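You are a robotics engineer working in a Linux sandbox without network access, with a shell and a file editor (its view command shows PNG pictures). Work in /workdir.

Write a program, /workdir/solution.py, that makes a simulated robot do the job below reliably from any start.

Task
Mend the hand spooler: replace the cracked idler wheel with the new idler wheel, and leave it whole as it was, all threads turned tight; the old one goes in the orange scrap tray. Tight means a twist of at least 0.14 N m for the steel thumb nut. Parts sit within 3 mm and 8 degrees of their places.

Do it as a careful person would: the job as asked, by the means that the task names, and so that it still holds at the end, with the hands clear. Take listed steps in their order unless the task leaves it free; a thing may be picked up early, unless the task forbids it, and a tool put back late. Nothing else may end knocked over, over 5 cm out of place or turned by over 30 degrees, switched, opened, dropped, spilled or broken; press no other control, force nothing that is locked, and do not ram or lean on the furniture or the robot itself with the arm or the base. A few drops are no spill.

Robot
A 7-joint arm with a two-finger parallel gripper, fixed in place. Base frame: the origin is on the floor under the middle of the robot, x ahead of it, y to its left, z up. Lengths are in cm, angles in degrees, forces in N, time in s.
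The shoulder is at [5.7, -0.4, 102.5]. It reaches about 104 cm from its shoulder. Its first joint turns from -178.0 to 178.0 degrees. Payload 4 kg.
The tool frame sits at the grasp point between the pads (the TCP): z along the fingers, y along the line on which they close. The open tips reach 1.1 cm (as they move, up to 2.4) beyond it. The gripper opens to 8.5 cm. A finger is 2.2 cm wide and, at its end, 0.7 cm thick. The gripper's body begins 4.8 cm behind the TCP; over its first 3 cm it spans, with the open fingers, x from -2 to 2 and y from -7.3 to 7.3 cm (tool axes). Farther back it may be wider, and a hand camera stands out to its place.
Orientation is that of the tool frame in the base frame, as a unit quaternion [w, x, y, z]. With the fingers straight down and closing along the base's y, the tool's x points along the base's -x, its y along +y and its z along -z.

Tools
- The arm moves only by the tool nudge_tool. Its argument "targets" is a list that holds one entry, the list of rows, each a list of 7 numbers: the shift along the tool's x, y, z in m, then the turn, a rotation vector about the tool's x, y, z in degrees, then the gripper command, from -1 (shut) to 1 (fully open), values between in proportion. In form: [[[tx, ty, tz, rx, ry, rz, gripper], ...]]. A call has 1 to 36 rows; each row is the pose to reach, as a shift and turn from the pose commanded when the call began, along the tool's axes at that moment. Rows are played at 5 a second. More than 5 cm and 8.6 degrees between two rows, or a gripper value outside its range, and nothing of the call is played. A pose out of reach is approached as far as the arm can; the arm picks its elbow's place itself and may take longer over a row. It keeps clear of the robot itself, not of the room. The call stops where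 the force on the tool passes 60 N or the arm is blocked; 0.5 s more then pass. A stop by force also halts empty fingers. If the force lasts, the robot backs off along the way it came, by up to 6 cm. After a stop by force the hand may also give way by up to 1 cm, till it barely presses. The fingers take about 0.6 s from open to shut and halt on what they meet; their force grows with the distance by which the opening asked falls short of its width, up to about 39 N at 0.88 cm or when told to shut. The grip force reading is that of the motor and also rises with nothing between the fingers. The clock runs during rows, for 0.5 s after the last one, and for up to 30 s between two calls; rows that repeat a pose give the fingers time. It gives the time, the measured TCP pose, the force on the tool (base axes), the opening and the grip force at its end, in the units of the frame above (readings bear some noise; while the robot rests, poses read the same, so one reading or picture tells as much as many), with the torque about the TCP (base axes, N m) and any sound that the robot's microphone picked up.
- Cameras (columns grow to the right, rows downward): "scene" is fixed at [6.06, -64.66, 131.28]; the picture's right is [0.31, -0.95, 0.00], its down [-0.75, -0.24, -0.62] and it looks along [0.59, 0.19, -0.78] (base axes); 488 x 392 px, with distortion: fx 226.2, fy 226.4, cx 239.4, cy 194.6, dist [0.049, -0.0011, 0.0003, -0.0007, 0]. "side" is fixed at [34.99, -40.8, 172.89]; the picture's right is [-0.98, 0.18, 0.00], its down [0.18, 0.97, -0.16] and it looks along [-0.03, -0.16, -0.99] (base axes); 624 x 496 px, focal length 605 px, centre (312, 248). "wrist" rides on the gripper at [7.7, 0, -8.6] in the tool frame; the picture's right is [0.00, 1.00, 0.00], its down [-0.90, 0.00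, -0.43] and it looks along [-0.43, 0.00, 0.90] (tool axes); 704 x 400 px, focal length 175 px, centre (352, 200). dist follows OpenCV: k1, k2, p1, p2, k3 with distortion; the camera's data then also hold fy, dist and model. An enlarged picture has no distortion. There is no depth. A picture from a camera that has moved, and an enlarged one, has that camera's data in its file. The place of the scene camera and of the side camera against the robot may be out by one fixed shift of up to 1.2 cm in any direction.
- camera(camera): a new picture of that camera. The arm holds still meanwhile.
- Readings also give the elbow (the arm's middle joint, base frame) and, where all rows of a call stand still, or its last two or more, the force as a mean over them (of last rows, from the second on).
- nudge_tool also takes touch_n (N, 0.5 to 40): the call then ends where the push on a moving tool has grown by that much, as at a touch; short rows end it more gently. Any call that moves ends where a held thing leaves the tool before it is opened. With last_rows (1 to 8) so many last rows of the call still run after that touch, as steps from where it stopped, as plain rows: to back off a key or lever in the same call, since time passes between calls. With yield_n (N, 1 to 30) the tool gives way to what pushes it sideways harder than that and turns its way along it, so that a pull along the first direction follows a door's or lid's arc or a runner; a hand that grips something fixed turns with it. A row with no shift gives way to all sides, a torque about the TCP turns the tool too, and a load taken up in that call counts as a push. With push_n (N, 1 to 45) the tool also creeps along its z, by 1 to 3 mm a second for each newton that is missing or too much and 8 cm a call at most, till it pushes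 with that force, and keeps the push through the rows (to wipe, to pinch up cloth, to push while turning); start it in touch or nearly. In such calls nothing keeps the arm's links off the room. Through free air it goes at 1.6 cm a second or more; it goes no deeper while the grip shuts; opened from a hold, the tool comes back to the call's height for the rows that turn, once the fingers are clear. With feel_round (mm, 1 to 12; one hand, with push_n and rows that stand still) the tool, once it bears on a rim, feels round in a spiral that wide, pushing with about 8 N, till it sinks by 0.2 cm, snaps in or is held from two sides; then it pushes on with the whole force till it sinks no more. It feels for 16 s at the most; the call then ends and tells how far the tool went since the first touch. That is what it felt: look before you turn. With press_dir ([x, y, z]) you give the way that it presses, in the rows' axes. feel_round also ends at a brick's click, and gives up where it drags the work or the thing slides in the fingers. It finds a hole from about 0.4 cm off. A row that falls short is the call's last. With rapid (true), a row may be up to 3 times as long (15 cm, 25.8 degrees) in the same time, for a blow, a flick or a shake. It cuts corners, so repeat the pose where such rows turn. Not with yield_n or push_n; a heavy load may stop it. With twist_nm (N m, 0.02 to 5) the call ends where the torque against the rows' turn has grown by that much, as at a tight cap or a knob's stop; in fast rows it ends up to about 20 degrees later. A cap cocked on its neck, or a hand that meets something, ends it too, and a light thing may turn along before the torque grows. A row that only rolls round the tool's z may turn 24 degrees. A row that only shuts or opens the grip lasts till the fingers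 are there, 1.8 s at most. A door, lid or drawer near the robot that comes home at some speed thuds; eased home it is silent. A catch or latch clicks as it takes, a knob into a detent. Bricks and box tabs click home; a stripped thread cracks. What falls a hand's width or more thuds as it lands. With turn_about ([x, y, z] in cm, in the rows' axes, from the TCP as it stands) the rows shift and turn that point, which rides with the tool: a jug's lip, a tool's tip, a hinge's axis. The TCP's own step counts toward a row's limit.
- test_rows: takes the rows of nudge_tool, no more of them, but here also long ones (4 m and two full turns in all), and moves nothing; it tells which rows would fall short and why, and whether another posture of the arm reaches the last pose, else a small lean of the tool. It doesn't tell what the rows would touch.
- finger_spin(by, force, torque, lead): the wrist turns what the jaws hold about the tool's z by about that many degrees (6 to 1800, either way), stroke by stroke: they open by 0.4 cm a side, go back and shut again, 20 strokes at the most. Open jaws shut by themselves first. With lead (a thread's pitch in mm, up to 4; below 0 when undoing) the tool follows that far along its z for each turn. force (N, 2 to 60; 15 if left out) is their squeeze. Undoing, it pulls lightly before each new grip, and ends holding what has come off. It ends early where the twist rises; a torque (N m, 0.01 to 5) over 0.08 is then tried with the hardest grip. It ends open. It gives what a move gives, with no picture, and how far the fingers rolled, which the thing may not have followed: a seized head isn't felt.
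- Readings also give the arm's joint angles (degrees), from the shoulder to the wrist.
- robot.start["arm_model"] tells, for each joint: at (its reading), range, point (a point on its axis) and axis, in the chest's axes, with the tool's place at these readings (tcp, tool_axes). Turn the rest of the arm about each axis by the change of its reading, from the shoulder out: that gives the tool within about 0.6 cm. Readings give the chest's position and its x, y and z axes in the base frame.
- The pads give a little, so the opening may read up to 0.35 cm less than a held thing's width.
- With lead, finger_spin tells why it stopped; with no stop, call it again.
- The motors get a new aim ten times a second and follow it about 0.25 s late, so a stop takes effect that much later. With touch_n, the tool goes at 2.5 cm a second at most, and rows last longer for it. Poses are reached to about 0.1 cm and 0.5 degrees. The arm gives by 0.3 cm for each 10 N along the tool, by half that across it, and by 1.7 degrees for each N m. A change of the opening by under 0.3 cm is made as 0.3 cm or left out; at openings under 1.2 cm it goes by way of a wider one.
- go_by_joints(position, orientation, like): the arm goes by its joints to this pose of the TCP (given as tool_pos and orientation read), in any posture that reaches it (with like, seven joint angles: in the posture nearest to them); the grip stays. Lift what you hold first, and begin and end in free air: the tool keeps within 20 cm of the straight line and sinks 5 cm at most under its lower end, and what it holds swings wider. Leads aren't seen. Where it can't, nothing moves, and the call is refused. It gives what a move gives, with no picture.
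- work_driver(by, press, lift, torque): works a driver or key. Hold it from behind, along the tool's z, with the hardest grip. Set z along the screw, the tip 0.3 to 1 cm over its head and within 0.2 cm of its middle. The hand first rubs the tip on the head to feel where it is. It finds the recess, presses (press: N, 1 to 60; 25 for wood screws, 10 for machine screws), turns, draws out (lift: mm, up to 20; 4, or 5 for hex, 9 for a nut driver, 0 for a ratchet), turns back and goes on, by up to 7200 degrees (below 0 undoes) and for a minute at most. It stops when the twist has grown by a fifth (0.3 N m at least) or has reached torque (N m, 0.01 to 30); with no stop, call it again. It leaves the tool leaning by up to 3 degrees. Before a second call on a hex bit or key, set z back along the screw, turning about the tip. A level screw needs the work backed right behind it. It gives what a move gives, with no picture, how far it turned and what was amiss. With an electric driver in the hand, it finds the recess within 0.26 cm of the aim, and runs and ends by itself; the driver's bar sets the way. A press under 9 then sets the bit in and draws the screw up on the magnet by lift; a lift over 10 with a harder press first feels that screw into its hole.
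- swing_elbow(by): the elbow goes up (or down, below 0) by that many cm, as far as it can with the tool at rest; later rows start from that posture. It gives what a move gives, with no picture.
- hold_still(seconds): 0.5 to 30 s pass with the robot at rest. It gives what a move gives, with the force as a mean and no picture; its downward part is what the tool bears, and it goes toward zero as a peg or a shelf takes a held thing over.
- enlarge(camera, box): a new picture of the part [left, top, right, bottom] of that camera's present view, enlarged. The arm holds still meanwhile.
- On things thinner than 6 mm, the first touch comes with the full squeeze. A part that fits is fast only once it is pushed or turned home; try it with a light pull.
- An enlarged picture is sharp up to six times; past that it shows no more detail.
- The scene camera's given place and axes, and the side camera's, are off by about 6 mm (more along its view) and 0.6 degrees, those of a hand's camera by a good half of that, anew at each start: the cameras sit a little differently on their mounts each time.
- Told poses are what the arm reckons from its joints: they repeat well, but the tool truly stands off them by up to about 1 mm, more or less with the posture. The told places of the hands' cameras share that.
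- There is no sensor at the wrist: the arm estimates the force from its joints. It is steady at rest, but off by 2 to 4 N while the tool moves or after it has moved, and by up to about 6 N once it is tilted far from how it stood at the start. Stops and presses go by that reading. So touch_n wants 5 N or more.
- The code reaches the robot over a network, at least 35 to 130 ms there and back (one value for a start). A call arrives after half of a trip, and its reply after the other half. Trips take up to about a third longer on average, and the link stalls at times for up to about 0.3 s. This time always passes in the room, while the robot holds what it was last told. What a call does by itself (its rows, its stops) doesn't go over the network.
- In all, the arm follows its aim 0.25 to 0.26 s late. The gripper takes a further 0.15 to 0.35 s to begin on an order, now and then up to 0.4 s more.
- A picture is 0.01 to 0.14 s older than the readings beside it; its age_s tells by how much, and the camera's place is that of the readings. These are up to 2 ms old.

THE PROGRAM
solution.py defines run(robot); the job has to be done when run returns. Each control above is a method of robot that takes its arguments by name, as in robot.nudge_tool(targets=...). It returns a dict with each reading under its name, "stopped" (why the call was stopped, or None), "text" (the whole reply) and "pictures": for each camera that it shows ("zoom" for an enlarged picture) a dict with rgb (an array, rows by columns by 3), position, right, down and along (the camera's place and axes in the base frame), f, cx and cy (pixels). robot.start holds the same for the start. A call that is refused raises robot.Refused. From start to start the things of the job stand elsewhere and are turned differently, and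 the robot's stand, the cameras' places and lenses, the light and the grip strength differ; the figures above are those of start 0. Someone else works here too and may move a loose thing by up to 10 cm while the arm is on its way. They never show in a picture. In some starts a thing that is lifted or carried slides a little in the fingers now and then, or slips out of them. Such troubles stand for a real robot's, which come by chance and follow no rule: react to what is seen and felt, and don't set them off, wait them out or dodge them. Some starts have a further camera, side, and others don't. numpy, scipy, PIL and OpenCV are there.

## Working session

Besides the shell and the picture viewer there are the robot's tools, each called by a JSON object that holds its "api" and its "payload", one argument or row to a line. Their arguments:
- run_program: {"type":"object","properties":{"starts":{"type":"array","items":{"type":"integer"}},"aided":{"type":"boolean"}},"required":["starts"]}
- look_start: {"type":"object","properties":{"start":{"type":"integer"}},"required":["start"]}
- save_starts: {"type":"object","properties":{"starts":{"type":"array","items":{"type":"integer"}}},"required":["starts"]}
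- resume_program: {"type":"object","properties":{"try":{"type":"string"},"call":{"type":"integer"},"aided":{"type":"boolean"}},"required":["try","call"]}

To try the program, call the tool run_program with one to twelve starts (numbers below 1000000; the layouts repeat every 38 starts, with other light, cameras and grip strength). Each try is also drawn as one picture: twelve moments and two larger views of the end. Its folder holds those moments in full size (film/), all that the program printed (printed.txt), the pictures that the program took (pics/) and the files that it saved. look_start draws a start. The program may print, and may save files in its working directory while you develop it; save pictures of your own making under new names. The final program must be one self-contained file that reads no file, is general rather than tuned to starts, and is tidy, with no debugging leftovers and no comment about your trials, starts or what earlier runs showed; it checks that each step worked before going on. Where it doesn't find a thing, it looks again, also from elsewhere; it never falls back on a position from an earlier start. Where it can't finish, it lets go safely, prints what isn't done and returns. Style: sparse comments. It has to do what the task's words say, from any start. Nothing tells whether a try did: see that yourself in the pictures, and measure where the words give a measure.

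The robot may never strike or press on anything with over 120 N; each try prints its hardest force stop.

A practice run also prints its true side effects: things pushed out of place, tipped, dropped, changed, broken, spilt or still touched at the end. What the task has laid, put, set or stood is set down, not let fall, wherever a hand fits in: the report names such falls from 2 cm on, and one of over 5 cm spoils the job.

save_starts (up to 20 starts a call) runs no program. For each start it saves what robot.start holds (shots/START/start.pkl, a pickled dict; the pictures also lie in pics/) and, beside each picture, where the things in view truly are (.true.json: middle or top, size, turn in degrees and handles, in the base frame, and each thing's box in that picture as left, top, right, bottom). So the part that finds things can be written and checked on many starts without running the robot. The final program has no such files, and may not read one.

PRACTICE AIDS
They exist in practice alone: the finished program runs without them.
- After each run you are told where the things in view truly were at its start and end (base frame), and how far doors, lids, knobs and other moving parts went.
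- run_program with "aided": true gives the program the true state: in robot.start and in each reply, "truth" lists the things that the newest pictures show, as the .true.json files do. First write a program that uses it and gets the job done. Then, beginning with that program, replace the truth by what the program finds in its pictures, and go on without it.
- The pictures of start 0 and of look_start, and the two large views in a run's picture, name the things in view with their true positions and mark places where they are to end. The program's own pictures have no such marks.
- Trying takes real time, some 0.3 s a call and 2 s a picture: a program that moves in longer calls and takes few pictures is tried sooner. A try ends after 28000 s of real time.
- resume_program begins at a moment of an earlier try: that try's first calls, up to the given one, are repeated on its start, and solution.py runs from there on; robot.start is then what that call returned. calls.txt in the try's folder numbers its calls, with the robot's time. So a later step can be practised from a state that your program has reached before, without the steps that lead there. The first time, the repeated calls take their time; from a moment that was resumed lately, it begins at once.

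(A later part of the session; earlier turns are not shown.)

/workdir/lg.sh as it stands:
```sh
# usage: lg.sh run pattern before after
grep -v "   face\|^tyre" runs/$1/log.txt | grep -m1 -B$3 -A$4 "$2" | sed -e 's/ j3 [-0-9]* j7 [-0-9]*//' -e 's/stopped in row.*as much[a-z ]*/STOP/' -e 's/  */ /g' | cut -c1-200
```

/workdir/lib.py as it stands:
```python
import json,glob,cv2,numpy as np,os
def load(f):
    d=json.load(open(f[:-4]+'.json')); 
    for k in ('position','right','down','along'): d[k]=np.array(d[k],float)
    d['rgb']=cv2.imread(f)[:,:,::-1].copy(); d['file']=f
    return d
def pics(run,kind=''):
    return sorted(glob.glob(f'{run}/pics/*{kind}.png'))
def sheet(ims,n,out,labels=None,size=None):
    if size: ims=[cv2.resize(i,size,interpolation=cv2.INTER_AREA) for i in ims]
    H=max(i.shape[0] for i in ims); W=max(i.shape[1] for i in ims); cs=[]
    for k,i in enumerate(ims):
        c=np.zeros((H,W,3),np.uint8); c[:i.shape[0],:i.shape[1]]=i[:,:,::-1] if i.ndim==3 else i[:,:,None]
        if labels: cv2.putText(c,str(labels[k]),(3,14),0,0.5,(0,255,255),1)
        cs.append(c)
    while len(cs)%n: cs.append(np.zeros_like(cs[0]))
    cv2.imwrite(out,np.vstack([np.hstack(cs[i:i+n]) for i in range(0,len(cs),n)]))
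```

```bash
cd /workdir; sed -n 1,420p dev/main.py
```

```text
"""Mend the hand spooler: thumb nut off, cracked idler into the tray, new idler on, nut tight.

Lengths are in cm, angles in degrees. A part's place is the middle of its upper face.
"""
import math
from collections import namedtuple

import cv2
import numpy as np
from scipy.optimize import least_squares
from scipy.spatial.transform import Rotation as Rot

Part = namedtuple('Part', 'name rims width height opening')
Face = namedtuple('Face', 'centre normal score')

NUT = Part('thumb nut', (0.325, 1.145), 2.5, 1.67, 3.8)
OLD = Part('cracked wheel', (0.468, 1.5), 4.4, 1.13, 5.7)
NEW = Part('new wheel', (0.468, 1.5), 4.4, 1.13, 5.7)

CRANK_RIMS, PULLEY_RIMS = (3.47, 3.92), (1.16,)
CRANK_TO_STUD, CRANK_TO_PULLEY = 6.25, 9.75
DECK = 3.95                 # upper faces of the spooler's wheels, over the table
NUT_SEAT = 5.77             # upper face of the tight nut, over the table
THREAD = 0.6                # length of thread that the nut runs down
TIGHT = 0.14                # N m
TRAY_SIZE, TRAY_RIM, TRAY_FLOOR = (11.0, 8.5), 2.0, 0.4
TABLE_HEIGHTS = (74, 71, 77, 68, 80, 65, 83)

TIPS = 2.4                  # shut fingertips, beyond the TCP
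HAND, REACH = 31.0, 71.3    # TCP to wrist; shoulder to wrist
ROLL_LIMIT = 162
WIND_UP = 1.7               # degrees that the arm gives for each N m
CARRY = 11.3                # TCP over the table: clears the crank's handle
UP = np.array([0.0, 0.0, 1.0])
LEVEL = np.zeros(3)


class Unfinished(Exception):
    """The job can't go on."""


    """This attempt at a step failed; another may work."""


class Slipped(Again):
    def __init__(self, part):
        super().__init__(f'the {part.name} slipped out of the fingers')
        self.part = part


def wrap(angle):
    return (angle + 180) % 360 - 180


def unit(angle):
    return np.array([math.cos(math.radians(angle)), math.sin(math.radians(angle)), 0.0])


def bearing(vector):
    return math.degrees(math.atan2(vector[1], vector[0]))


def apart(a, b):
    return math.hypot(a[0] - b[0], a[1] - b[1])


def at_height(point, z):
    return np.array([point[0], point[1], z])


def turned(rotation):
    return Rot.from_rotvec(rotation, degrees=True).as_matrix()


def tilt_between(a, b):
    axis = np.cross(a, b)
    size = np.linalg.norm(axis)
    return axis * math.degrees(math.atan2(size, a @ b)) / max(size, 1e-9)


def tool_axes(heading, lean=LEVEL):
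    """Fingers down, the camera's side towards heading, then leant by a rotation vector."""
    return turned(lean) @ np.array([unit(heading), unit(heading - 90), -UP]).T


# ---------------------------------------------------------------- pictures

class View:
    def __init__(self, picture, mount=np.zeros(6), grey=None):
        self.rgb = np.asarray(picture['rgb'], np.float32)
        self.grey = np.median(np.diff(np.log(self.rgb + 5)).reshape(-1, 2), 0) if grey is None else grey
        self.told = (np.array(picture['position'], float),
                     np.array([picture['right'], picture['down'], picture['along']], float).T)
        self.f, self.middle = picture['f'], np.array([picture['cx'], picture['cy']]) - 0.5
        self.correct(mount)

    def correct(self, mount):
        eye, axes = self.told
        self.eye, self.axes = eye + axes @ mount[:3], axes @ turned(mount[3:])

    def pixel(self, points):
        d = (points - self.eye) @ self.axes
        return self.middle + self.f * d[..., :2] / np.maximum(d[..., 2:], 1e-3)

    def hit(self, pixels, point, normal=UP):
        xy = (pixels - self.middle) / self.f
        rays = np.concatenate([xy, np.ones_like(xy[..., :1])], -1) @ self.axes.T
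        return self.eye + rays * ((point - self.eye) @ normal / (rays @ normal))[..., None]

    def tints(self, rgb):
        """Redness and yellowness against the room's grey."""
        return np.moveaxis(self.grey - np.diff(np.log(rgb + 5)), -1, 0)

    def grain(self, point):
        return np.linalg.norm(point - self.eye) / self.f

    def sees(self, points, rows=1.0):
        height, width = self.rgb.shape[:2]
        uv = self.pixel(points)
        return ((uv > 2) & (uv < [width - 3, rows * height - 3])).all(-1)

    def sample(self, points):
        uv = np.clip(self.pixel(points), -9, 9999).astype(np.float32)
        return cv2.remap(self.rgb, uv[..., 0], uv[..., 1], cv2.INTER_LINEAR, borderMode=cv2.BORDER_REPLICATE)


def plane_axes(normal):
    return turned(tilt_between(UP, normal)).T[:2]


def plane_grid(centre, half, step, normal=UP):
    ticks = np.arange(-round(half / step), round(half / step) + 1) * step
    return centre + np.stack(np.meshgrid(ticks, ticks), -1) @ plane_axes(normal)


def spokes(normal, count=72):
    angles = np.linspace(0, 2 * np.pi, count, endpoint=False)
    return np.stack([np.cos(angles), np.sin(angles)], -1) @ plane_axes(normal)


def edge_field(view, grid):
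    """The directions of edges on a plane as doubled angles, whatever their contrast."""
    image = cv2.GaussianBlur(np.log(view.sample(grid) + 25), (0, 0), 1.0)
    gx, gy = cv2.Sobel(image, -1, 1, 0, scale=0.125), cv2.Sobel(image, -1, 0, 1, scale=0.125)
    xx, yy, xy = (gx * gx).sum(2), (gy * gy).sum(2), (gx * gy).sum(2)
    weight = view.sees(grid) / (xx + yy + 0.025 ** 2)
    return (xx - yy) * weight, 2 * xy * weight


def ring_score(field, radii, step):
    """For each cell, how well rings of these radii round it follow the edges: 1 at best."""
    size = int(max(radii) / step + 3)
    y, x = np.mgrid[-size:size + 1, -size:size + 1]
    rings = [np.exp(-0.5 * ((np.hypot(x, y) - r / step) / 0.7) ** 2) for r in radii]
    weight, twice = np.mean([ring / ring.sum() for ring in rings], 0), 2 * np.arctan2(y, x)
    return sum(cv2.filter2D(f, -1, (weight * k).astype(np.float32), borderType=cv2.BORDER_CONSTANT)
               for f, k in zip(field, (np.cos(twice), np.sin(twice))))


def peaks(score, least, gap, most):
    score, found = score.copy(), []
    while len(found) < most and score.max() >= least:
        row, column = np.unravel_index(score.argmax(), score.shape)
        found.append((row, column))
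        cv2.circle(score, (int(column), int(row)), int(gap), -1, -1)
    return found


def rim_pixels(view, centre, normal, radius, window):
    """The edge nearest to a circle along each spoke, within window pixels."""
    out, grain = spokes(normal), view.grain(centre)
    ticks = np.arange(-2 * window - 7, 2 * window + 8) / 2
    lines = centre + out[:, None] * (radius + ticks * grain)[None, :, None]
    aside = np.cross(normal, out)[:, None] * grain
    profile = cv2.GaussianBlur(sum(view.sample(lines + k * aside) for k in range(-2, 3)) / 5, (9, 1), 2.0)
    slope = np.linalg.norm(np.gradient(profile, axis=1), axis=2)
    crest = (slope >= np.roll(slope, 1, 1)) & (slope > np.roll(slope, -1, 1)) & (np.abs(ticks) <= window)
    merit = np.sqrt(slope) * crest * np.exp(-(ticks / window) ** 2)
    rows, best = np.arange(len(out)), np.clip(merit.argmax(1), 1, len(ticks) - 2)
    a, b, c = (slope[rows, best + k] for k in (-1, 0, 1))
    offset = ticks[best] + 0.25 * (a - c) / np.minimum(a - 2 * b + c, -1e-6)
    return view.pixel(centre + out * (radius + offset * grain)[:, None])[(merit.max(1) > 0) & (b > 0.8)]


def misfit(view, rims, radii, centre, normal=UP):
    gaps = [np.linalg.norm(view.hit(p, centre, normal) - centre, axis=1) - r for p, r in zip(rims, radii)]
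    return np.concatenate(gaps) / view.grain(centre)


def fit_face(view, centre, radii, normal=UP, tilts=False):
    """Place (and tilt) of a face with concentric rims; its score is the share of the rims seen."""
    for window in (6, 4, 3):
        rims = [rim_pixels(view, centre, normal, r, window) for r in radii]
        if sum(map(len, rims)) < 24:
            return Face(centre, normal, 0.0)
        across = plane_axes(normal)

        def pose(x):
            return centre + x[:3], turned(10 * x[3:] @ across) @ normal if tilts else normal

        fit = least_squares(lambda x: misfit(view, rims, radii, *pose(x)), np.zeros(5 if tilts else 3),
                            loss='cauchy', f_scale=0.6, max_nfev=40)
        if np.abs(fit.x).max() > 3:
            return Face(centre, normal, 0.0)
        centre, normal = pose(fit.x)
    return Face(centre, normal, np.exp(-(fit.fun / 1.5) ** 2).sum() / (72 * len(radii)))


def find_face(view, guess, radii, half, lifts=(0,), normals=(UP,)):
    """The best such face within half of the guess, sought at these heights and tilts."""
    step, seeds = max(0.045, 1.5 * view.grain(guess)), []
    for lift in lifts:
        middle = view.hit(view.pixel(guess), guess + lift * UP)
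        for normal in normals:
            grid = plane_grid(middle, half + max(radii) + 0.2, step, normal)
            score = ring_score(edge_field(view, grid), radii, step)
            score[np.linalg.norm(grid - middle, axis=2) > half] = -1
            cell = np.unravel_index(score.argmax(), score.shape)
            seeds.append(Face(grid[cell], normal, score[cell]))
    seeds = sorted((seed for seed in seeds if seed.score > 0.3), key=lambda seed: -seed.score)[:5]
    faces = [fit_face(view, seed.centre, radii, seed.normal, len(normals) > 1) for seed in seeds]
    dbg('   face', radii[-1], *[f'{s.score:.2f}>{f.score:.2f}@{f.centre[2]:.2f}' for s, f in zip(seeds, faces)]) #D
    if not faces:
        return Face(guess, UP, 0.0)
    best = max(faces, key=lambda face: face.score)
    return fit_face(view, best.centre, radii, best.normal, len(normals) > 1)


def is_wheel(view, face, part):
    """Both wheels have a brass hub; the cracked one has a brown tyre, the new one a black."""
    hub, tyre = (np.median(view.sample(face.centre + spokes(face.normal)[None] * r)[0], 0) for r in (1.2, 1.8))
    brass = view.tints(hub).sum() > 0.5 or hub[0] > max(230, 1.5 * tyre[0])
    dbg('tyre', hub, tyre, view.tints(hub).sum(), view.tints(tyre).sum()) #D
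    return brass and (view.tints(tyre).sum() > 0.32) == (part is OLD)


def find_tray(view, table, slack=4.0):
    """Middle of the tray's floor and the bearing of its long side."""
    red, yellow = view.tints(cv2.GaussianBlur(view.rgb, (0, 0), 1.0))
    mask = ((red > 0.42) & (yellow > 0.08) & (yellow < 0.9 * red + 0.1)).astype(np.uint8)
    found = []
    for outline in cv2.findContours(mask, cv2.RETR_EXTERNAL, cv2.CHAIN_APPROX_NONE)[0]:
        if len(outline) < 30:
            continue
        rim = view.hit(outline[:, 0], (table + TRAY_RIM) * UP)[:, :2].astype(np.float32)
        middle, (a, b), angle = cv2.minAreaRect(rim)
        wrong = abs(max(a, b) - TRAY_SIZE[0]) + abs(min(a, b) - TRAY_SIZE[1])
        if wrong < slack and cv2.contourArea(rim) > 0.75 * a * b:
            found.append((wrong, at_height(middle, table + TRAY_FLOOR), angle if a > b else angle + 90))
    return min(found, key=lambda f: f[0])[1:] if found else None


def spooler_spots(view, table, step=0.15):
    """Where a crank and a pulley seem to be, the likeliest first."""
    grid = plane_grid(at_height(view.eye, table + DECK), 48, step)
    field = edge_field(view, grid)
    crank, pulley = ring_score(field, CRANK_RIMS, step), ring_score(field, PULLEY_RIMS, step)
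    idler = ring_score(field, (2.2,), step)
    pulley, idler = (cv2.dilate(s, np.ones((3, 3))) for s in (pulley, idler))
    ways, spots = spokes(UP, 360), []
    for row, column in peaks(crank, 0.28, 3 / step, 6):
        def around(score, distance):
            uv = ([column, row] + ways[None, :, :2] * distance / step).astype(np.float32)
            return cv2.remap(score, uv[..., 0], uv[..., 1], cv2.INTER_LINEAR)[0]

        score = around(pulley, CRANK_TO_PULLEY) + around(idler, CRANK_TO_STUD)
        spots.append((crank[row, column] + 0.5 * score.max(), grid[row, column]))
    return [spot for score, spot in sorted(spots, key=lambda s: -s[0]) if score > 0.5]


def part_spots(view, part, centre, half):
    step = 0.07 if part is NUT else 0.12
    grid = plane_grid(centre, half, step)
    radii = (part.rims[0], part.width / 2 - 0.05) if part is NUT else (*part.rims, part.width / 2)
    score = ring_score(edge_field(view, grid), radii, step)
    return [grid[cell] for cell in peaks(score, 0.3, 2.5 / step, 5)]


def clutter(views, grid):
    """0 on bare table, 1 on anything else, 0.5 where unseen; later pictures go over earlier ones."""
    result = np.full(grid.shape[:2], 0.5, np.float32)
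    for view in views:
        seen = view.sees(grid, rows=0.53)
        if seen.mean() < 0.1:
            continue
        image = cv2.GaussianBlur(np.log(view.sample(grid) + 15), (0, 0), 1.0)
        odd = image - np.median(image[seen], 0)
        edges = np.abs(image - cv2.GaussianBlur(image, (0, 0), 2.5)).mean(2)
        busy = (np.abs(odd.mean(2)) > 0.5) | (np.ptp(odd, axis=2) > 0.25) | (edges > 0.025)
        result[seen] = busy[seen]
    return result


def fit_mount(sightings, top):
    """How the hand camera truly sits, and where the nut is, from views of its face at a known height."""
    views = [view for view, _ in sightings]
    holes = [view.pixel(centre) for view, centre in sightings]
    spread = np.r_[[0.5] * 3, [0.35] * 3]

    def nut(x):
        for view in views:
            view.correct(x[:6])
        return at_height(x[6:], top[2])

    def by_holes(x):
        centre = nut(x)
        return np.concatenate([x[:6] / spread] + [(v.hit(h, centre) - centre)[:2] / 0.015 for v, h in zip(views, holes)])

    def by_rims(x):
        centre = nut(x)
        return np.concatenate([x[:6] / spread] * 25 + [misfit(v, r, NUT.rims, centre) / 0.6 for v, r in zip(views, rims)])

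    x = least_squares(by_holes, np.r_[np.zeros(6), top[:2]], loss='soft_l1').x
    for window in (4, 3):
        rims = [[rim_pixels(view, nut(x), UP, r, window) for r in NUT.rims] for view in views]
        x = least_squares(by_rims, x, loss='cauchy').x
    dbg('mount', x, np.abs(by_holes(x)[6:]).max()) #D
    if np.median(np.abs(by_holes(x)[6:])) > 3:
        raise Again('the views of the nut disagree')
    return x[:6], nut(x)


# ---------------------------------------------------------------- arm

class Arm:
    def __init__(self, robot):
        self.robot, self.jaws, self.load = robot, 1.0, None
        self.read(robot.start)
        joints = np.array(robot.start['arm_model']['point']) + robot.start['chest position']
        self.shoulder = at_height(joints[0], joints[1][2])
        self.mount = np.zeros(6)
        self.first = View(robot.start['pictures']['wrist']), self.position, self.axes

    def read(self, reply):
        w, x, y, z = reply['orientation']
        self.reply, self.position = reply, np.array(reply['tool_pos'], float)
        self.axes = Rot.from_quat([x, y, z, w]).as_matrix()
        self.lean = tilt_between(-UP, self.axes[:, 2])
        self.heading = bearing(turned(-self.lean) @ self.axes[:, 0])
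        return reply['stopped']

    def azimuth(self, position):
        return bearing(position - self.shoulder)

    def roll(self, position, heading=None):
        """The last joint's angle at that pose."""
        roll = self.reply['joint angles'][6] - wrap(self.azimuth(position) - self.azimuth(self.position))
        return roll if heading is None else wrap(roll + heading - self.heading)

    def overreach(self, position, axes):
        return np.linalg.norm(position - HAND * axes[:, 2] - self.shoulder) - REACH

    def least_lean(self, position):
        outward = unit(self.azimuth(position) - 90)
        for angle in np.arange(0, 40, 0.5):
            if self.overreach(position, tool_axes(0, angle * outward)) < 0:
                return angle * outward
        raise Unfinished('a place is out of reach')

    def holds(self, part):
        return abs(self.reply['grip_width'] - part.width) < 0.35 and self.jaws < -0.9

    def play(self, rows, **options):
        rows = [[*map(float, row), self.jaws] for row in rows]
        stopped = self.read(self.robot.nudge_tool(targets=[rows], **options))
        trace(self, options) #D
        if self.load and not self.holds(self.load):
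            part, self.load = self.load, None
            raise Slipped(part)
        return stopped

    def move(self, position, heading=None, lean=None, step=4.0, **options):
        """A straight move; true if a touch that was asked for ended it."""
        lean = self.least_lean(position) if lean is None else lean
        while True:
            turn = np.clip(self.roll(position, heading), -ROLL_LIMIT, ROLL_LIMIT) - self.roll(position)
            shift, tip = position - self.position, lean - self.lean
            count = math.ceil(max(1, np.linalg.norm(shift) / step, (abs(turn) + np.linalg.norm(tip)) / 7))
            rows = []
            for share in np.arange(1, min(count, 24) + 1) / count:
                axes = tool_axes(self.heading + share * turn, self.lean + share * tip)
                rows.append([*(share * shift @ self.axes / 100),
                             *Rot.from_matrix(self.axes.T @ axes).as_rotvec(degrees=True)])
            stopped = self.play(rows + rows[-1:] * (0 if options else 2), **options)
            if stopped and not options:
                raise Again(f'the arm was stopped: {stopped}')
            if stopped or count <= 24:
                return bool(stopped)

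    def lower(self, position, lean=None, step=0.2, touch=6.0, early=0.5):
        """Go down gently. A touch more than early above the aim counts only if it holds again."""
        for _ in range(5):
            before = self.position[2]
            if not self.move(position, lean=lean, step=step, touch_n=touch):
                return self.position[2] - position[2] > 0.17
            if self.position[2] - position[2] < early or before - self.position[2] < 0.08:
                break
        return True

    def rise(self, z):
        if self.position[2] < z - 0.2:
            position = at_height(self.position, z)
            reachable = self.overreach(position, self.axes) < 0
            self.move(position, lean=self.lean if reachable else None, step=2.0)

    def open(self, width):
        self.load, self.jaws = None, width / 4.25 - 1
        self.play([[0] * 6] * 2)

    def shut(self):
        self.jaws = -1.0
        self.play([[0] * 6] * 3)

    def spin(self, **options):
        stopped = self.read(self.robot.finger_spin(**options))
        trace(self, options) #D
        width = self.reply['grip_width']
        self.jaws = -1.0 if self.reply['finger_force'] > 8 else width / 4.25 - 1
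        return stopped or ''
```

```bash
cd /workdir; sed -n 420,971p dev/main.py
```

```text
        return stopped or ''

    def look(self):
        return View(self.robot.camera(camera='wrist')['pictures']['wrist'], self.mount, self.first[0].grey)

    def zoom(self, point, radius):
        view, position, axes = self.first
        view.correct(self.mount)
        point = position + axes @ ((point - self.position) @ self.axes)
        height, width = view.rgb.shape[:2]
        half = np.clip(radius / view.grain(point), 34, height / 2)
        u, v = np.clip(view.pixel(point), half, [width - half, height - half])
        reply = self.robot.enlarge(camera='wrist', box=[float(x) for x in (u - half, v - half, u + half, v + half)])
        return View(reply['pictures']['zoom'], self.mount, view.grey)


# ---------------------------------------------------------------- job

class Job:
    def __init__(self, robot):
        self.robot, self.arm = robot, Arm(robot)
        self.table = TABLE_HEIGHTS[0]
        self.views, self.places, self.normals = [], {}, {}
        self.stud = self.axis = self.pulley = self.tray = None

    # Looking

    def look(self):
        self.views.append(self.arm.look())
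        return self.views[-1]

    def sweep(self, azimuth):
        """Pictures of the bench from above, spreading out from that azimuth."""
        arm = self.arm
        for radius, height in ((36, 29), (48, 31)):
            for offset in (0, -25, 25, -50, 50, -75, 75, -105, 105):
                way = azimuth + offset
                goal = at_height(arm.shoulder + radius * unit(way), self.table + height)
                arm.rise(self.table + 16)
                while abs(swing := wrap(way - arm.azimuth(arm.position))) > 45:
                    between = arm.azimuth(arm.position) + math.copysign(40, swing)
                    arm.move(at_height(arm.shoulder + 42 * unit(between), goal[2]), between, 22 * unit(between - 90))
                arm.move(goal, way, 22 * unit(way - 90))
                yield self.look()

    def sight(self, part, guess, half=1.5, lifts=(-0.3, 0, 0.3), normals=(UP,)):
        """The part's upper face, if it is near the guess."""
        view = self.arm.zoom(guess, half + part.width / 2)
        face = find_face(view, guess, part.rims, half, lifts, normals)
        dbg('sight', part.name, face) #D
        if face.score < 0.5 or not (part is NUT or is_wheel(view, face, part)):
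            return None
        return face

    def sight_rims(self, guess, radii):
        """Middle of the crank or the pulley, on the plane of the deck."""
        view = self.arm.zoom(guess, radii[-1] + 1.2)
        face = find_face(view, guess, radii, 1.2, (-0.15, 0.15))
        dbg('rims', radii, face) #D
        return view.hit(view.pixel(face.centre), guess) if face.score > 0.5 else None

    def sight_spooler(self, view, table):
        for spot in spooler_spots(view, table)[:3]:
            close = self.arm.zoom(spot, 12)
            crank = find_face(close, spot, CRANK_RIMS, 1.0, lifts=(-1.5, -0.75, 0, 0.75, 1.5))
            dbg('crank', crank) #D
            if crank.score < 0.5:
                continue
            grid = plane_grid(crank.centre, 12.5, 0.08)
            score = ring_score(edge_field(close, grid), PULLEY_RIMS, 0.08)
            span = np.linalg.norm(grid - crank.centre, axis=2)
            score[np.abs(span - CRANK_TO_PULLEY) > 0.7] = -1
            cell = np.unravel_index(score.argmax(), score.shape)
            dbg('pulley', grid[cell], score[cell], span[cell]) #D
            if score[cell] > 0.4:
                crank, self.pulley = (close.eye + (point - close.eye) * CRANK_TO_PULLEY / span[cell]
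                                      for point in (crank.centre, grid[cell]))
                self.axis = bearing(self.pulley - crank)
                self.stud = crank + CRANK_TO_STUD * unit(self.axis)
                return True
        return False

    def sight_loose(self, view, part, near, half):
        """Look at the likeliest spots in the view for the part lying level, then for it lying aslant."""
        spots = part_spots(view, part, at_height(near, self.table + part.height), half)
        slants = [turned(tilt * unit(way)) @ UP for tilt in (12, 26) for way in range(0, 360, 45)]
        for normals, lifts in (([UP], (-1.5, 0, 1.5, 3, 4.5)), (slants, (0.3, 2, 4.5))):
            for spot in spots:
                face = self.sight(part, spot, 1.2, lifts, normals)
                if face and 0 < face.centre[2] - self.table + 1 < 9 and apart(face.centre, self.pulley) > 1:
                    self.places[part], self.normals[part] = face.centre, face.normal
                    return True
        return False

    def survey(self):
        arm = self.arm
        hints = [find_tray(View(picture), self.table) for picture in self.robot.start['pictures'].values()]
        hint = next((tray[0] for tray in hints if tray), arm.position)
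        for count, view in enumerate(self.sweep(arm.azimuth(hint))):
            for table in TABLE_HEIGHTS[:1 if count < 3 else None]:
                if NUT not in self.places and self.sight_spooler(view, table):
                    top = self.stud + (NUT_SEAT - DECK) * UP
                    if self.sight(NUT, top, 0.5):
                        self.table, self.places[NUT] = self.stud[2] - DECK, top
            self.tray = find_tray(view, self.table) or self.tray
            if NUT in self.places and NEW not in self.places:
                self.sight_loose(view, NEW, self.stud, 45)
            if count and self.tray and NEW in self.places:
                return
        raise Unfinished('the spooler, the new wheel or the tray was not found')

    def search(self, sighted, near):
        """Look from higher up, then from elsewhere, until sighted(view) is true."""
        arm = self.arm
        arm.rise(self.table + CARRY)
        for offset in (0, 110, -110):
            heading = arm.azimuth(near) + offset
            inward = min(max(apart(near, arm.shoulder) - 58, 0), 14) * unit(arm.azimuth(near))
            arm.move(at_height(near - inward - 5 * unit(heading), self.table + 19), heading)
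            if sighted(self.look()):
                return
        if not any(sighted(view) for view in self.sweep(arm.azimuth(near))):
            raise Unfinished('a thing was not found again')

    def find(self, part):
        """Come over a part that lies somewhere, and return its upper face."""
        for _ in range(4):
            guess, normal = self.places[part], self.normals.pop(part, UP)
            self.travel(at_height(guess, max(self.table + CARRY + 1, guess[2] + 8)))
            face = self.sight(part, guess, 2.5, (-0.5, 0, 0.5), (normal, UP))
            if face and apart(face.centre, self.pulley) > 1:
                self.places[part] = face.centre
                return face
            self.search(lambda view: (self.sight_loose(self.arm.zoom(guess, 12), part, guess, 15)
                                      or self.sight_loose(view, part, guess, 35)), guess)
        raise Unfinished(f'the {part.name} was not found')

    def locate_stud(self):
        """The stud's place from the crank and the pulley, seen from the side of their row."""
        for _ in range(4):
            heading = min((self.axis + 90, self.axis - 90), key=lambda h: abs(self.arm.roll(self.stud, h)))
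            self.travel(at_height(self.stud - 3 * unit(heading), self.table + CARRY), heading)
            stud = at_height(self.stud, self.table + DECK)
            crank = self.sight_rims(stud - CRANK_TO_STUD * unit(self.axis), CRANK_RIMS)
            pulley = self.sight_rims(at_height(self.pulley, stud[2]), PULLEY_RIMS)
            if crank is not None and pulley is not None and abs(apart(crank, pulley) - CRANK_TO_PULLEY) < 0.15:
                seen = crank + (pulley - crank) * CRANK_TO_STUD / CRANK_TO_PULLEY
                dbg('stud', ((seen - stud) * 10) @ np.array([unit(self.axis), unit(self.axis + 90), unit(heading)]).T, apart(crank, pulley), wrap(bearing(pulley - crank) - self.axis)) #D
                self.stud = (seen + stud) / 2 if apart(seen, stud) < 0.07 else seen
                self.axis, self.pulley = bearing(pulley - crank), pulley
                return
            self.search(lambda view: self.sight_spooler(view, self.table), self.stud)
        raise Unfinished('the spooler was not found again')

    def in_hand(self):
        """The held part's face in the tool's frame."""
        arm, part = self.arm, self.arm.load
        guess = arm.position + 1.2 * arm.axes[:, 2]
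        view = arm.zoom(guess, 2.5)
        normals = [arm.axes @ turned([0, tilt, 0]) @ -UP for tilt in range(-32, 33, 8)]
        face = find_face(view, guess, part.rims, 1.5, (-0.4, 0, 0.4), normals)
        face = Face((face.centre - arm.position) @ arm.axes, face.normal @ arm.axes, face.score)
        dbg('in hand', face.centre, tilt_between(-UP, face.normal), face.score) #D
        return face if face.score > 0.4 else None

    def clutter(self, centre, half, step=0.25):
        for view in self.views:
            view.correct(self.arm.mount)
        grid = plane_grid(at_height(centre, self.table), half, step)
        return clutter(self.views, grid), grid

    def free_spot(self):
        """A patch of bare table near the spooler."""
        busy, grid = self.clutter(self.stud, 24)
        room = 0.25 * cv2.distanceTransform(np.pad(busy == 0, 1).astype(np.uint8), cv2.DIST_L2, 5)[1:-1, 1:-1]
        for place in self.places.values():
            room = np.minimum(room, np.linalg.norm((grid - place)[..., :2], axis=2) - 4)
        radius = np.linalg.norm((grid - self.arm.shoulder)[..., :2], axis=2)
        merit = np.minimum(room, 6.5) - 0.15 * np.linalg.norm((grid - self.stud)[..., :2], axis=2)
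        merit[(radius < 36) | (radius > 67)] = -np.inf
        cell = np.unravel_index(merit.argmax(), merit.shape)
        dbg('free', grid[cell], room[cell]) #D
        show('free', busy, cell) #D
        if room[cell] < 2.8:
            raise Unfinished('there is no free place on the table')
        return grid[cell]

    def best_heading(self, place, part, headings=range(0, 360, 10)):
        """The heading at which fingers, knuckles and camera keep farthest from other things."""
        arm = self.arm
        busy, grid = self.clutter(place, 14)
        busy = cv2.GaussianBlur(busy, (0, 0), 3)
        tip = part.opening / 2 + 1
        outline = np.array([(x, y, weight) for side in (-1, 1) for x, y, weight in (
            (0, side * tip, 3), (0, side * (tip + 1.5), 1.5), (0, side * 7.5, 1),
            (5, side * 4, 0.4), (8, side * 2, 0.5), (10.5, side, 0.5))])
        lean = arm.least_lean(at_height(place, self.table + 3))

        def cost(heading):
            offsets = outline[:, :2] @ [unit(heading)[:2], unit(heading + 90)[:2]]
            columns, rows = np.rint((offsets + 14) / 0.25).astype(int).T
            roll = abs(arm.roll(place, heading))
            return (busy[rows, columns] @ outline[:, 2] + 0.6 * abs(lean @ unit(heading))
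                    + 0.002 * abs(wrap(heading - arm.heading)) + 100 * (roll > ROLL_LIMIT - 4))

        dbg('heading', min(headings, key=cost), cost(min(headings, key=cost))) #D
        return min(headings, key=cost)

    def spooler_heading(self):
        """Fingers across the row of wheels, the camera on the pulley's side."""
        return min((self.axis + k for k in (0, 8, -8, 16, -16, 24, -24)),
                   key=lambda heading: max(abs(self.arm.roll(self.stud, heading)), ROLL_LIMIT - 6))

    # Handling

    def travel(self, position, heading=None, lean=None):
        arm = self.arm
        high = max(position[2], self.table + CARRY)
        arm.rise(self.table + CARRY)
        arm.move(at_height(position, high), heading, lean, step=2.0 if arm.load else 4.0)
        if high > position[2]:
            arm.move(position, lean=lean, step=2.5)

    def grasp(self, part, face, depth):
        """From over the part: shut on it with the fingertips that far under its upper face."""
        arm = self.arm
        arm.open(part.opening)
        arm.move(face.centre + (TIPS + 1.3) * UP, step=2.5)
        seen = self.sight(part, face.centre, normals=(face.normal, UP))
        if not seen or apart(seen.centre, face.centre) > 0.6:
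            raise Again(f'the {part.name} is no longer where it was')
        lean = arm.least_lean(seen.centre + TIPS * UP)
        axes = tool_axes(arm.heading, lean)
        reach = TIPS if part is NUT else TIPS - 0.2
        depth -= np.abs(axes[2, :2]) @ [1.1, part.width / 2 + 0.7]
        goal = seen.centre - (reach - depth) * axes[:, 2]
        arm.move(goal - 1.6 * axes[:, 2], lean=lean)
        if arm.lower(goal, lean, step=0.4, touch=8.0, early=0.15) and arm.position[2] > goal[2] + 0.4:
            raise Again(f'the fingers met something at the {part.name}')
        arm.shut()
        if not arm.holds(part):
            arm.open(part.opening)
            raise Again(f'the fingers missed the {part.name}')
        arm.load = part

    def pick(self, part):
        arm = self.arm
        face = self.find(part)
        self.look()
        if face.centre[2] > self.table + 3:
            self.locate_stud()
        slant = tilt_between(UP, face.normal)
        on_stud = apart(face.centre, self.stud) < 1
        if on_stud:
            heading = self.spooler_heading()
        elif np.linalg.norm(slant) > 6:
            heading = self.best_heading(face.centre, part, [bearing(slant) + 90, bearing(slant) - 90])
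        else:
            heading = self.best_heading(face.centre, part)
        self.travel(at_height(face.centre, max(self.table + CARRY, face.centre[2] + 5)), heading)
        self.grasp(part, face, 1.3 if on_stud or part is NUT else part.height - 0.1)
        if on_stud:
            self.draw_off(2.6)
        arm.rise(self.table + CARRY)

    def draw_off(self, by):
        """Lift the held part off the stud, unless it brings the spooler with it."""
        arm, part = self.arm, self.arm.load
        top = arm.position + by * UP
        for _ in range(4):
            before = arm.position[2]
            if not arm.move(top, lean=arm.lean, step=0.3, touch_n=7):
                return
            if arm.position[2] - before < 0.1:
                break
        arm.open(part.opening)
        raise Again(f'the {part.name} sticks on the stud')

    def pose_for(self, held, place, heading):
        """TCP and lean that bring the held part level to that place."""
        lean = tilt_between(tool_axes(heading) @ held.normal, UP)
        if np.linalg.norm(lean) < 1.0:
            lean = LEVEL
        return place - tool_axes(heading, lean) @ held.centre, lean

    def set_down(self, floor, heading):
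        arm, part = self.arm, self.arm.load
        place = self.places[part] = floor + part.height * UP
        self.travel(at_height(floor, self.table + CARRY), heading)
        arm.move(place + 3.5 * UP, step=2.5)
        held = self.in_hand() or Face(1.2 * UP, -UP, 0)
        goal, lean = self.pose_for(held, place, arm.heading)
        if arm.overreach(goal + UP, tool_axes(arm.heading, lean)) > 0:
            lean = arm.least_lean(goal + 2 * UP)
            goal = place - tool_axes(arm.heading, lean) @ held.centre
        arm.move(goal + 1.3 * UP, lean=lean)
        if not arm.lower(goal - 0.5 * UP, lean, early=0.8):
            dbg('no touch') #D
            arm.rise(self.table + CARRY)
            raise Again(f'nothing bore the {part.name}')
        dbg('set down', arm.position - goal) #D
        arm.open(part.opening - 0.4)
        arm.rise(arm.position[2] + 3)

    def park(self):
        part = self.arm.load
        spot = self.free_spot()
        self.set_down(spot, self.best_heading(spot, part))

    def fetch(self, part, heading):
        """Bring a part over the stud, held squarely, and return how it sits in the hand."""
        def squarely_held():
            held = self.in_hand()
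            if not held or np.linalg.norm(tilt_between(held.normal, -UP)) > 3 or abs(held.centre[0]) > 0.5:
                self.park()
                raise Again(f'the {part.name} sat askew in the fingers')
            return held

        if self.arm.load is not part:
            self.pick(part)
        squarely_held()
        self.locate_stud()
        self.travel(at_height(self.stud, self.table + CARRY), heading())
        self.arm.move(at_height(self.stud, self.table + 8.8), step=2.0)
        return squarely_held()

    def over_nut(self, heading=None):
        """Centre the open hand on the nut on the stud; returns the nut's height over its seat."""
        face = self.sight(NUT, self.places[NUT], 0.8)
        if not face:
            raise Again('the nut is not on the stud')
        self.places[NUT] = face.centre
        self.arm.move(face.centre + 1.15 * UP, heading, LEVEL)
        dbg('nut at', face.centre - self.stud, face.centre[2] - self.table - NUT_SEAT) #D
        return face.centre[2] - self.table - NUT_SEAT

    def reach_nut(self):
        """Bring the open hand round the nut; false if the nut is not on the stud."""
        arm = self.arm
        face = self.find(NUT)
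        if abs(face.centre[2] - self.table - NUT_SEAT - THREAD / 2) > 0.6:
            return False
        self.locate_stud()
        if apart(face.centre, self.stud) > 0.3 or np.linalg.norm(tilt_between(face.normal, UP)) > 6:
            return False
        arm.open(NUT.opening)
        self.travel(face.centre + 3.7 * UP, arm.azimuth(self.stud))
        self.over_nut()
        return True

    def spin_off(self):
        arm = self.arm
        for _ in range(14):
            if 'come off' in arm.spin(by=-360, force=30, torque=0.6, lead=-1):
                arm.load = NUT
                return self.draw_off(1.2)
            self.over_nut()
        raise Unfinished('the nut does not come off')

    def start_thread(self):
        arm = self.arm
        held = self.fetch(NUT, lambda: arm.azimuth(self.stud) + 140)
        place = self.places[NUT] = at_height(self.stud, self.table + NUT_SEAT + THREAD)
        goal, lean = self.pose_for(held, place, arm.heading)
        arm.move(goal + 0.6 * UP, lean=lean)
        if not arm.lower(goal - 0.5 * UP, lean, step=0.15, early=0.7):
            raise Again('the nut did not meet the stud')
        dbg('nut down', arm.position - goal) #D
        axis = -UP @ arm.axes
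        arm.play([[0, 0, 0, *(axis * angle)] for angle in range(8, 265, 8)], push_n=5,
                 turn_about=[float(x) for x in held.centre])
        dbg('nut turned', arm.position - goal) #D
        arm.open(NUT.opening)

    def spin_home(self):
        arm = self.arm
        gap, stalls = self.over_nut(arm.azimuth(self.stud)), 0
        for _ in range(8):
            stopped = arm.spin(by=720, force=20, torque=0.2, lead=1)
            before, gap = gap, self.over_nut()
            stalls = stalls + 1 if before - gap < 0.05 else 0
            if gap < 0.08 and (stalls or 'twist' in stopped):
                return
            if stalls == 2:
                break
        self.spin_off()
        raise Again('the nut does not run down its thread')

    def wring(self):
        """A short turn with the hardest grip; the twist shows in how the arm springs on when it lets go."""
        arm = self.arm
        self.over_nut(self.spooler_heading() + 8)
        arm.shut()
        arm.play([[0, 0, 0, 0, 0, min(angle, 16)] for angle in range(2, 24, 2)])
        wound = arm.heading
        m = arm.reply['moment'][2], arm.reply['finger_force'] #D
        arm.open(NUT.opening)
        dbg('twist', wrap(wound - arm.heading) / WIND_UP, m[0] - arm.reply['moment'][2], m[1], yaws(arm)) #D
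        return wrap(wound - arm.heading) / WIND_UP

    # Steps

    def measure(self):
        """Calibrate the hand camera on the nut, and feel the nut's height."""
        arm = self.arm
        guess, way = at_height(self.stud, self.table + NUT_SEAT), arm.azimuth(self.stud)
        arm.open(5.0)
        self.travel(guess + 8.2 * UP, way)
        face = self.sight(NUT, guess, 2.5, lifts=(-1.2, -0.6, 0, 0.6, 1.2))
        if not face:
            self.search(lambda view: self.sight_spooler(view, self.table), self.stud)
            raise Again('the nut was not seen on the spooler')
        top, sightings = face.centre, []
        for turn, height in ((0, 4), (80, 4), (80, 8), (-80, 8), (-80, 4)):
            arm.move(top + height * UP, way + turn)
            view = arm.zoom(top, 3)
            face = find_face(view, top, NUT.rims, 2.0, lifts=(-1, -0.5, 0, 0.5, 1))
            dbg('hole', face) #D
            if face.score > 0.4:
                sightings.append((view, face.centre))
        if len(sightings) < 4:
            raise Again('the nut was not seen from all sides')
        top = np.mean([centre for _, centre in sightings], 0)
        arm.shut()
        arm.move(top + (TIPS + 1.3) * UP)
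        if not arm.lower(top + (TIPS - 2.2) * UP, step=0.15, early=0):
            raise Again('the nut was not felt')
        felt = arm.position[2] - TIPS
        arm.rise(felt + 3.6)
        dbg('felt', felt, top) #D
        arm.mount, top = fit_mount(sightings, at_height(top, felt))
        self.table, self.places[NUT] = top[2] - NUT_SEAT, top
        self.stud = self.places[OLD] = at_height(top, self.table + DECK)
        self.pulley = self.stud + (CRANK_TO_PULLEY - CRANK_TO_STUD) * unit(self.axis)

    def take_nut_off(self):
        if self.arm.load is not NUT and self.reach_nut():
            self.spin_off()
        while self.arm.load is NUT or apart(self.find(NUT).centre, self.stud) < 7:
            if self.arm.load is not NUT:
                self.pick(NUT)
            self.park()

    def scrap_old_wheel(self):
        arm = self.arm
        if arm.load is not OLD:
            self.pick(OLD)

        def sighted(view):
            tray = find_tray(view, self.table, 1.8)
            self.tray = tray or self.tray
            return tray is not None

        floor, side = self.tray
        heading = self.best_heading(floor, OLD, [side + k + 90 * s for k in (-15, 0, 15) for s in (-1, 1)])
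        self.travel(at_height(floor - 5 * unit(heading), self.table + CARRY), heading)
        if not sighted(self.look()):
            self.search(sighted, floor)
        dbg('tray', floor, self.tray) #D
        floor, side = self.tray
        heading = self.best_heading(floor, OLD, [side + k + 90 * s for k in (-15, 0, 15) for s in (-1, 1)])
        self.set_down(floor, heading)
        offset = self.find(OLD).centre - floor
        dbg('in tray', offset) #D
        if abs(offset @ unit(side)) > 3.2 or abs(offset @ unit(side + 90)) > 1.9 or offset[2] > OLD.height + 0.6:
            raise Again('the cracked wheel does not lie in the tray')

    def fit_new_wheel(self):
        arm = self.arm
        held = self.fetch(NEW, self.spooler_heading)
        goal, lean = self.pose_for(held, self.stud, arm.heading)
        arm.move(goal + 2.5 * UP, lean=lean)
        arm.lower(goal - 0.3 * UP, lean)
        dbg('wheel down', arm.position - goal) #D
        for width in (1.2, 3):
            if arm.position[2] > goal[2] + 0.2:
                arm.play([[0] * 6] * 3, push_n=8, feel_round=width)
                dbg('wheel felt', width, arm.position - goal) #D
        if arm.position[2] > goal[2] + 1.4:
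            raise Again('the new wheel did not find the stud')
        arm.open(NEW.opening)
        self.places[NEW] = self.stud
        arm.move(self.stud + 4.5 * UP, step=1.5)
        face = self.sight(NEW, self.stud, 0.8, lifts=(0, 0.6, 1.2))
        dbg('wheel at', face and face.centre - self.stud) #D
        if not face or face.centre[2] > self.stud[2] + 0.15:
            raise Again('the new wheel is not home')

    def put_nut_on(self):
        if self.arm.load is NUT or apart(self.places[NUT], self.stud) > 3 or not self.reach_nut():
            self.start_thread()
        self.spin_home()

    def tighten(self):
        if not self.reach_nut():
            raise Unfinished('the nut is not on the stud')
        proofs = 0
        for _ in range(20):
            proofs += self.wring() > TIGHT + 0.03
            pulley = self.sight_rims(self.pulley, PULLEY_RIMS)
            dragged = pulley is not None and apart(pulley, self.pulley) > 0.3
            if proofs == 3 or (proofs and dragged):
                return
            if dragged:
                break
        raise Unfinished('the twist on the nut was not felt')

    def attempt(self, step, tries=9):
        for left in reversed(range(tries)):
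            try:
                dbg('==', step.__name__) #D
                return step()
            except Again as trouble:
                dbg('AGAIN', trouble) #D
                if isinstance(trouble, Slipped):
                    self.places[trouble.part] = at_height(self.arm.position, self.table + trouble.part.height)
                if not left:
                    raise Unfinished(trouble) from None

    def withdraw(self):
        """Put down what is still held, and leave the hand open over the bench."""
        arm = self.arm
        if arm.load:
            try:
                self.park()
            except (Again, Unfinished):
                arm.lower(at_height(arm.position, self.table + TIPS), step=0.4)
        arm.open(min(arm.reply['grip_width'] + 1.2, 8.5))
        arm.rise(self.table + 15)


def run(robot):
    job = Job(robot)
    steps = [(job.survey, 'finding the parts'),
             (job.measure, 'measuring the spooler'),
             (job.take_nut_off, 'taking the thumb nut off'),
             (job.scrap_old_wheel, 'putting the cracked wheel in the tray'),
             (job.fit_new_wheel, 'fitting the new wheel'),
             (job.put_nut_on, 'putting the nut back on'),
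             (job.tighten, 'tightening the nut')]
    try:
        while steps:
            job.attempt(steps[0][0])
            steps.pop(0)
    except (Unfinished, robot.Refused) as trouble:
        print(f'Stopped: {trouble}. Not done: {", ".join(name for _, name in steps)}.')
    try:
        job.withdraw()
    except (Again, Unfinished, robot.Refused) as trouble:
        print(f'The hand could not withdraw: {trouble}.')
    if not steps:
        print('The spooler is mended.')
```

```bash
cd /workdir; cat dev/debug.py; cat build.py; cat ed.py; cat zs.py; ls runs/017_start17; cat runs/017_start17/printed.txt | head -30
```

```text
np.set_printoptions(precision=2, suppress=True, linewidth=220)
_LOG = open('log.txt', 'w')
_N = [0]; _T = {}
def _fmt(a):
    if isinstance(a, Face): return f'<{a.centre} {np.linalg.norm(tilt_between(UP, a.normal)):.1f}d q{a.score:.2f}>'
    if isinstance(a, (float, np.floating)): return f'{a:.2f}'
    return str(a)
def dbg(*a):
    s = ' '.join(map(_fmt, a)); _LOG.write(s + '\n'); _LOG.flush()
    if a[0] == 'AGAIN': print(s)
def trace(arm, options):
    r = arm.reply
    extra = [l for l in r['text'].split('\n') if 'reach' in l or 'sound' in l or 'heard' in l]
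    T = r.get('truth') or []
    t = ''
    for x in T:
        if x['name'].startswith(('steel', 'new idler', 'cracked', 'orange')) or x['name'] == 'hand spooler':
            k = x['name'][:3]; c = np.array(x['centre']); rel = (c - arm.position) @ arm.axes
            held = arm.load is not None and np.linalg.norm(rel) < 3.5
            key = tuple(np.round(rel if held else c, 1)) + (x.get('tilt'),)
            if k not in _T or np.abs(np.array(key[:3]) - _T[k][:3]).max() > 0.15 or key[3] != _T[k][3]:
                t += f" {k}{'*' if held else ''}{np.array(key[:3])}t{key[3]}"; _T[k] = key
    _LOG.write(f"      t{r['clock']} {arm.position} h{arm.heading:.1f} l{np.linalg.norm(arm.lean):.1f} j3 {r['joint angles'][2]:.0f} j7 {r['joint angles'][6]:.0f} w{r['grip_width']} F{r['force']} {options or ''} {(r['stopped'] or '')[:60]} {extra or ''} {t}\n"); _LOG.flush()
def yaws(arm):
    return [x.get('yaw') for x in arm.reply.get('truth') or [] if x['name'] in ('steel thumb nut', 'hand spooler')]
def show(name, busy, cell):
    im = np.repeat((busy * 255).astype(np.uint8)[..., None], 3, 2); cv2.circle(im, (int(cell[1]), int(cell[0])), 5, (0, 0, 255), -1)
    _N[0] += 1; cv2.imwrite(f'{name}{_N[0]}.png', im)
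import sys,re
src=open('dev/main.py').read()
if 'final' in sys.argv:
    src=''.join(l for l in src.splitlines(True) if not l.rstrip().endswith('#D'))
else:
    src+=open('dev/debug.py').read()
    for a in sys.argv[1:]: src+=open(a).read()
open('solution.py','w').write(src)
compile(src,'solution.py','exec')
class E:
    def __init__(s,p='dev/main.py'): s.p=p; s.s=open(p).read()
    def rep(s,a,b):
        assert s.s.count(a)==1,(s.s.count(a),a); s.s=s.s.replace(a,b); open(s.p,'w').write(s.s)
    def between(s,a,b,new):
        i=s.s.index(a); j=s.s.index(b,i+1); s.s=s.s[:i]+new+s.s[j:]; open(s.p,'w').write(s.s)
import sys
from lib import *
run=sys.argv[1]; a,b=int(sys.argv[2]),int(sys.argv[3])
fs=[f for f in pics(run) if a<=int(os.path.basename(f)[:3])<=b]
n=int(sys.argv[4]) if len(sys.argv)>4 else 4
w=1600//n
sheet([load(f)['rgb'] for f in fs],n,'v/a.png',[os.path.basename(f)[:-4] for f in fs],(w,w*400//704))
calls.txt
film
film.png
free1.png
log.txt
pics
printed.txt
solution.py
AGAIN the thumb nut slipped out of the fingers
AGAIN the thumb nut is no longer where it was
AGAIN the thumb nut is no longer where it was
AGAIN the thumb nut is no longer where it was
AGAIN the thumb nut is no longer where it was
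AGAIN the thumb nut is no longer where it was
AGAIN the thumb nut is no longer where it was
AGAIN the thumb nut is no longer where it was
AGAIN the thumb nut is no longer where it was
Stopped: the thumb nut is no longer where it was. Not done: putting the nut back on, tightening the nut.
```

```bash
cd /workdir; bash lg.sh 017_start17 "slipped" 25 30; grep -n "" runs/017_start17/calls.txt | sed -n 150,175p | cut -c1-120
```

```text
 t385.5 [ 22.41 -50.68 85.24] h-155.8 l0.4 w4.37 F[-0.3, -0.5, -0.6] 
 t386.9 [ 22.47 -50.73 82.79] h-156.3 l0.2 w4.37 F[0.0, 1.0, -0.7] 
in hand [-0.02 0.02 1.81] [ 0.05 -1.29 0. ] 0.95
 t388.4 [ 22.48 -50.77 82.25] h-156.3 l1.0 w4.37 F[0.2, 0.0, -0.1] new*[ 0. -0. 2.4]t0
 t392.1 [ 22.49 -50.75 79.74] h-156.3 l1.4 w4.37 F[0.0, -0.4, 2.1] {'touch_n': 6.0} STOP
wheel down [ 0.02 -0.01 -0.01]
 t393.5 [ 22.49 -50.74 79.73] h-156.3 l1.4 w5.77 F[-0.1, -0.2, 1.5] new[ 22.4 -50.8 77.4]t0
 t394.9 [ 22.39 -50.72 82.43] h-156.2 l0.2 w5.77 F[-0.6, -0.9, 0.3] 
sight new wheel <[ 22.5 -50.73 77.9 ] 0.0d q0.84>
wheel at [ 0.06 0. -0.04]
== put_nut_on
 t396.4 [ 22.37 -50.72 85.34] h-156.2 l0.2 w5.77 F[-0.5, -1.2, -0.3] 
 t398.2 [ 9.54 -59.03 86.17] h-156.1 l0.3 w5.77 F[-0.3, 0.2, -0.3] 
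sight thumb nut <[ 9.46 -58.99 75.65] 0.2d q0.98>
heading 240 0.93
 t400.8 [ 9.48 -59.01 85.34] h-120.0 l0.3 w5.77 F[-0.5, 0.0, 0.3] 
 t402.2 [ 9.49 -59.01 85.34] h-120.0 l0.3 w3.77 F[-0.5, -0.2, 0.4] 
 t403.8 [ 9.5 -59. 79.31] h-120.0 l0.3 w3.77 F[-0.4, -1.2, 1.8] 
sight thumb nut <[ 9.43 -58.97 75.65] 0.3d q0.98>
 t405.2 [ 9.41 -58.98 78.35] h-120.0 l0.4 w3.77 F[-0.3, -0.5, 0.5] 
 t406.8 [ 9.42 -59. 76.75] h-120.0 l0.3 w3.77 F[-0.2, 0.7, 0.9] {'touch_n': 8.0} 
 t408.6 [ 9.42 -59. 76.77] h-120.0 l0.3 w2.47 F[-0.3, 0.7, 1.4] 
 t410.6 [ 9.43 -58.99 85.27] h-120.0 l0.3 w2.47 F[0.2, 0.4, 0.3] ste*[0. 0. 1.9]t0
in hand [0.01 0.02 1.11] [-0.37 -0.3 0. ] 0.95
 t412.4 [ 14.97 -53.72 85.26] h-94.5 l0.3 w0.0 F[0.1, -1.5, 0.9] stopped in row 5: the held thing left the tool; the commande ['heard: thud'] ste[ 11.4 -48. 75.3]t94
AGAIN the thumb nut slipped out of the fingers
== put_nut_on
 t413.5 [ 14.96 -53.74 86.23] h-94.5 l0.2 w0.0 F[0.0, -0.9, -0.7] ste[ 11.6 -48.1 75.3]t90
sight thumb nut <[ 14.97 -53.72 75.66] 0.0d q0.00>
 t415.3 [ 14.11 -48.75 93.03] h-80.3 l0.3 w0.0 F[-0.9, 0.2, 0.8] 
sight thumb nut <[ 19.2 -52.17 78.13] 0.0d q0.59>
sight thumb nut <[ 11.5 -48.26 74.93] 0.0d q0.50>
sight thumb nut <[ 21.13 -51.65 82.2 ] 0.0d q0.58>
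sight thumb nut <[ 19.21 -52.16 78.1 ] 0.7d q0.59>
sight thumb nut <[ 12.08 -49.62 79.55] 20.8d q0.48>
sight thumb nut <[ 20.9 -51.82 82.86] 51.9d q0.64>
sight thumb nut <[ 19.21 -52.17 78.13] 0.0d q0.60>
sight thumb nut <[ 24.44 -49.26 72.28] 0.0d q0.50>
sight thumb nut <[ 37.72 -58.18 81.78] 0.0d q0.79>
 t421.5 [ 37.77 -58.28 89.75] h-80.3 l0.2 w0.0 F[-0.2, -0.3, 0.2] 
sight thumb nut <[ 37.72 -58.18 81.78] 0.0d q0.00>
 t423.5 [ 31.34 -46.44 92.98] h-61.4 l0.4 w0.0 F[-0.7, -0.2, 0.8] 
sight thumb nut <[ 27.87 -47.89 76.43] 0.0d q0.67>
 t425.4 [ 27.85 -47.9 86.32] h-61.4 l0.2 w0.0 F[0.7, -0.5, -0.4] 
sight thumb nut <[ 28.02 -47.87 76.72] 1.4d q0.64>
heading 20 7.34
 t429.2 [ 28.03 -47.88 85.31] h19.8 l0.3 w0.0 F[0.4, -0.1, 0.5] 
 t430.8 [ 28.07 -47.94 85.34] h19.8 l0.3 w3.8 F[0.2, -0.8, 0.0] 
 t432.1 [ 28.02 -47.81 80.35] h19.8 l0.2 w3.8 F[-0.6, -0.1, -0.7] 
sight thumb nut <[ 27.5 -48.53 76.57] 9.4d q0.47>
AGAIN the thumb nut is no longer where it was
== put_nut_on
 t434.0 [ 28.05 -47.85 85.32] h19.8 l0.2 w3.8 F[-0.1, 0.2, 0.2] 
 t435.2 [ 27.92 -47.86 86.31] h19.8 l0.4 w3.8 F[0.0, -0.4, -0.4] 
sight thumb nut <[ 27.79 -48.34 76.68] 1.3d q0.52>
heading 0 7.53
150:150 423.5 s nudge_tool
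151:151 423.6 s camera
152:152 423.7 s enlarge
153:153 423.8 s enlarge
154:154 425.4 s nudge_tool
155:155 425.4 s enlarge
156:156 425.7 s camera
157:157 429.2 s nudge_tool
158:158 430.8 s nudge_tool
159:159 432.1 s nudge_tool
160:160 432.2 s enlarge
161:161 434.0 s nudge_tool
162:162 435.2 s nudge_tool
163:163 435.3 s enlarge
164:164 435.6 s camera
165:165 437.3 s nudge_tool
166:166 438.3 s nudge_tool
167:167 439.7 s nudge_tool
168:168 439.8 s enlarge
169:169 441.4 s nudge_tool
170:170 442.6 s nudge_tool
171:171 442.7 s enlarge
172:172 442.9 s camera
173:173 445.0 s nudge_tool
174:174 445.9 s nudge_tool
175:175 447.3 s nudge_tool
```

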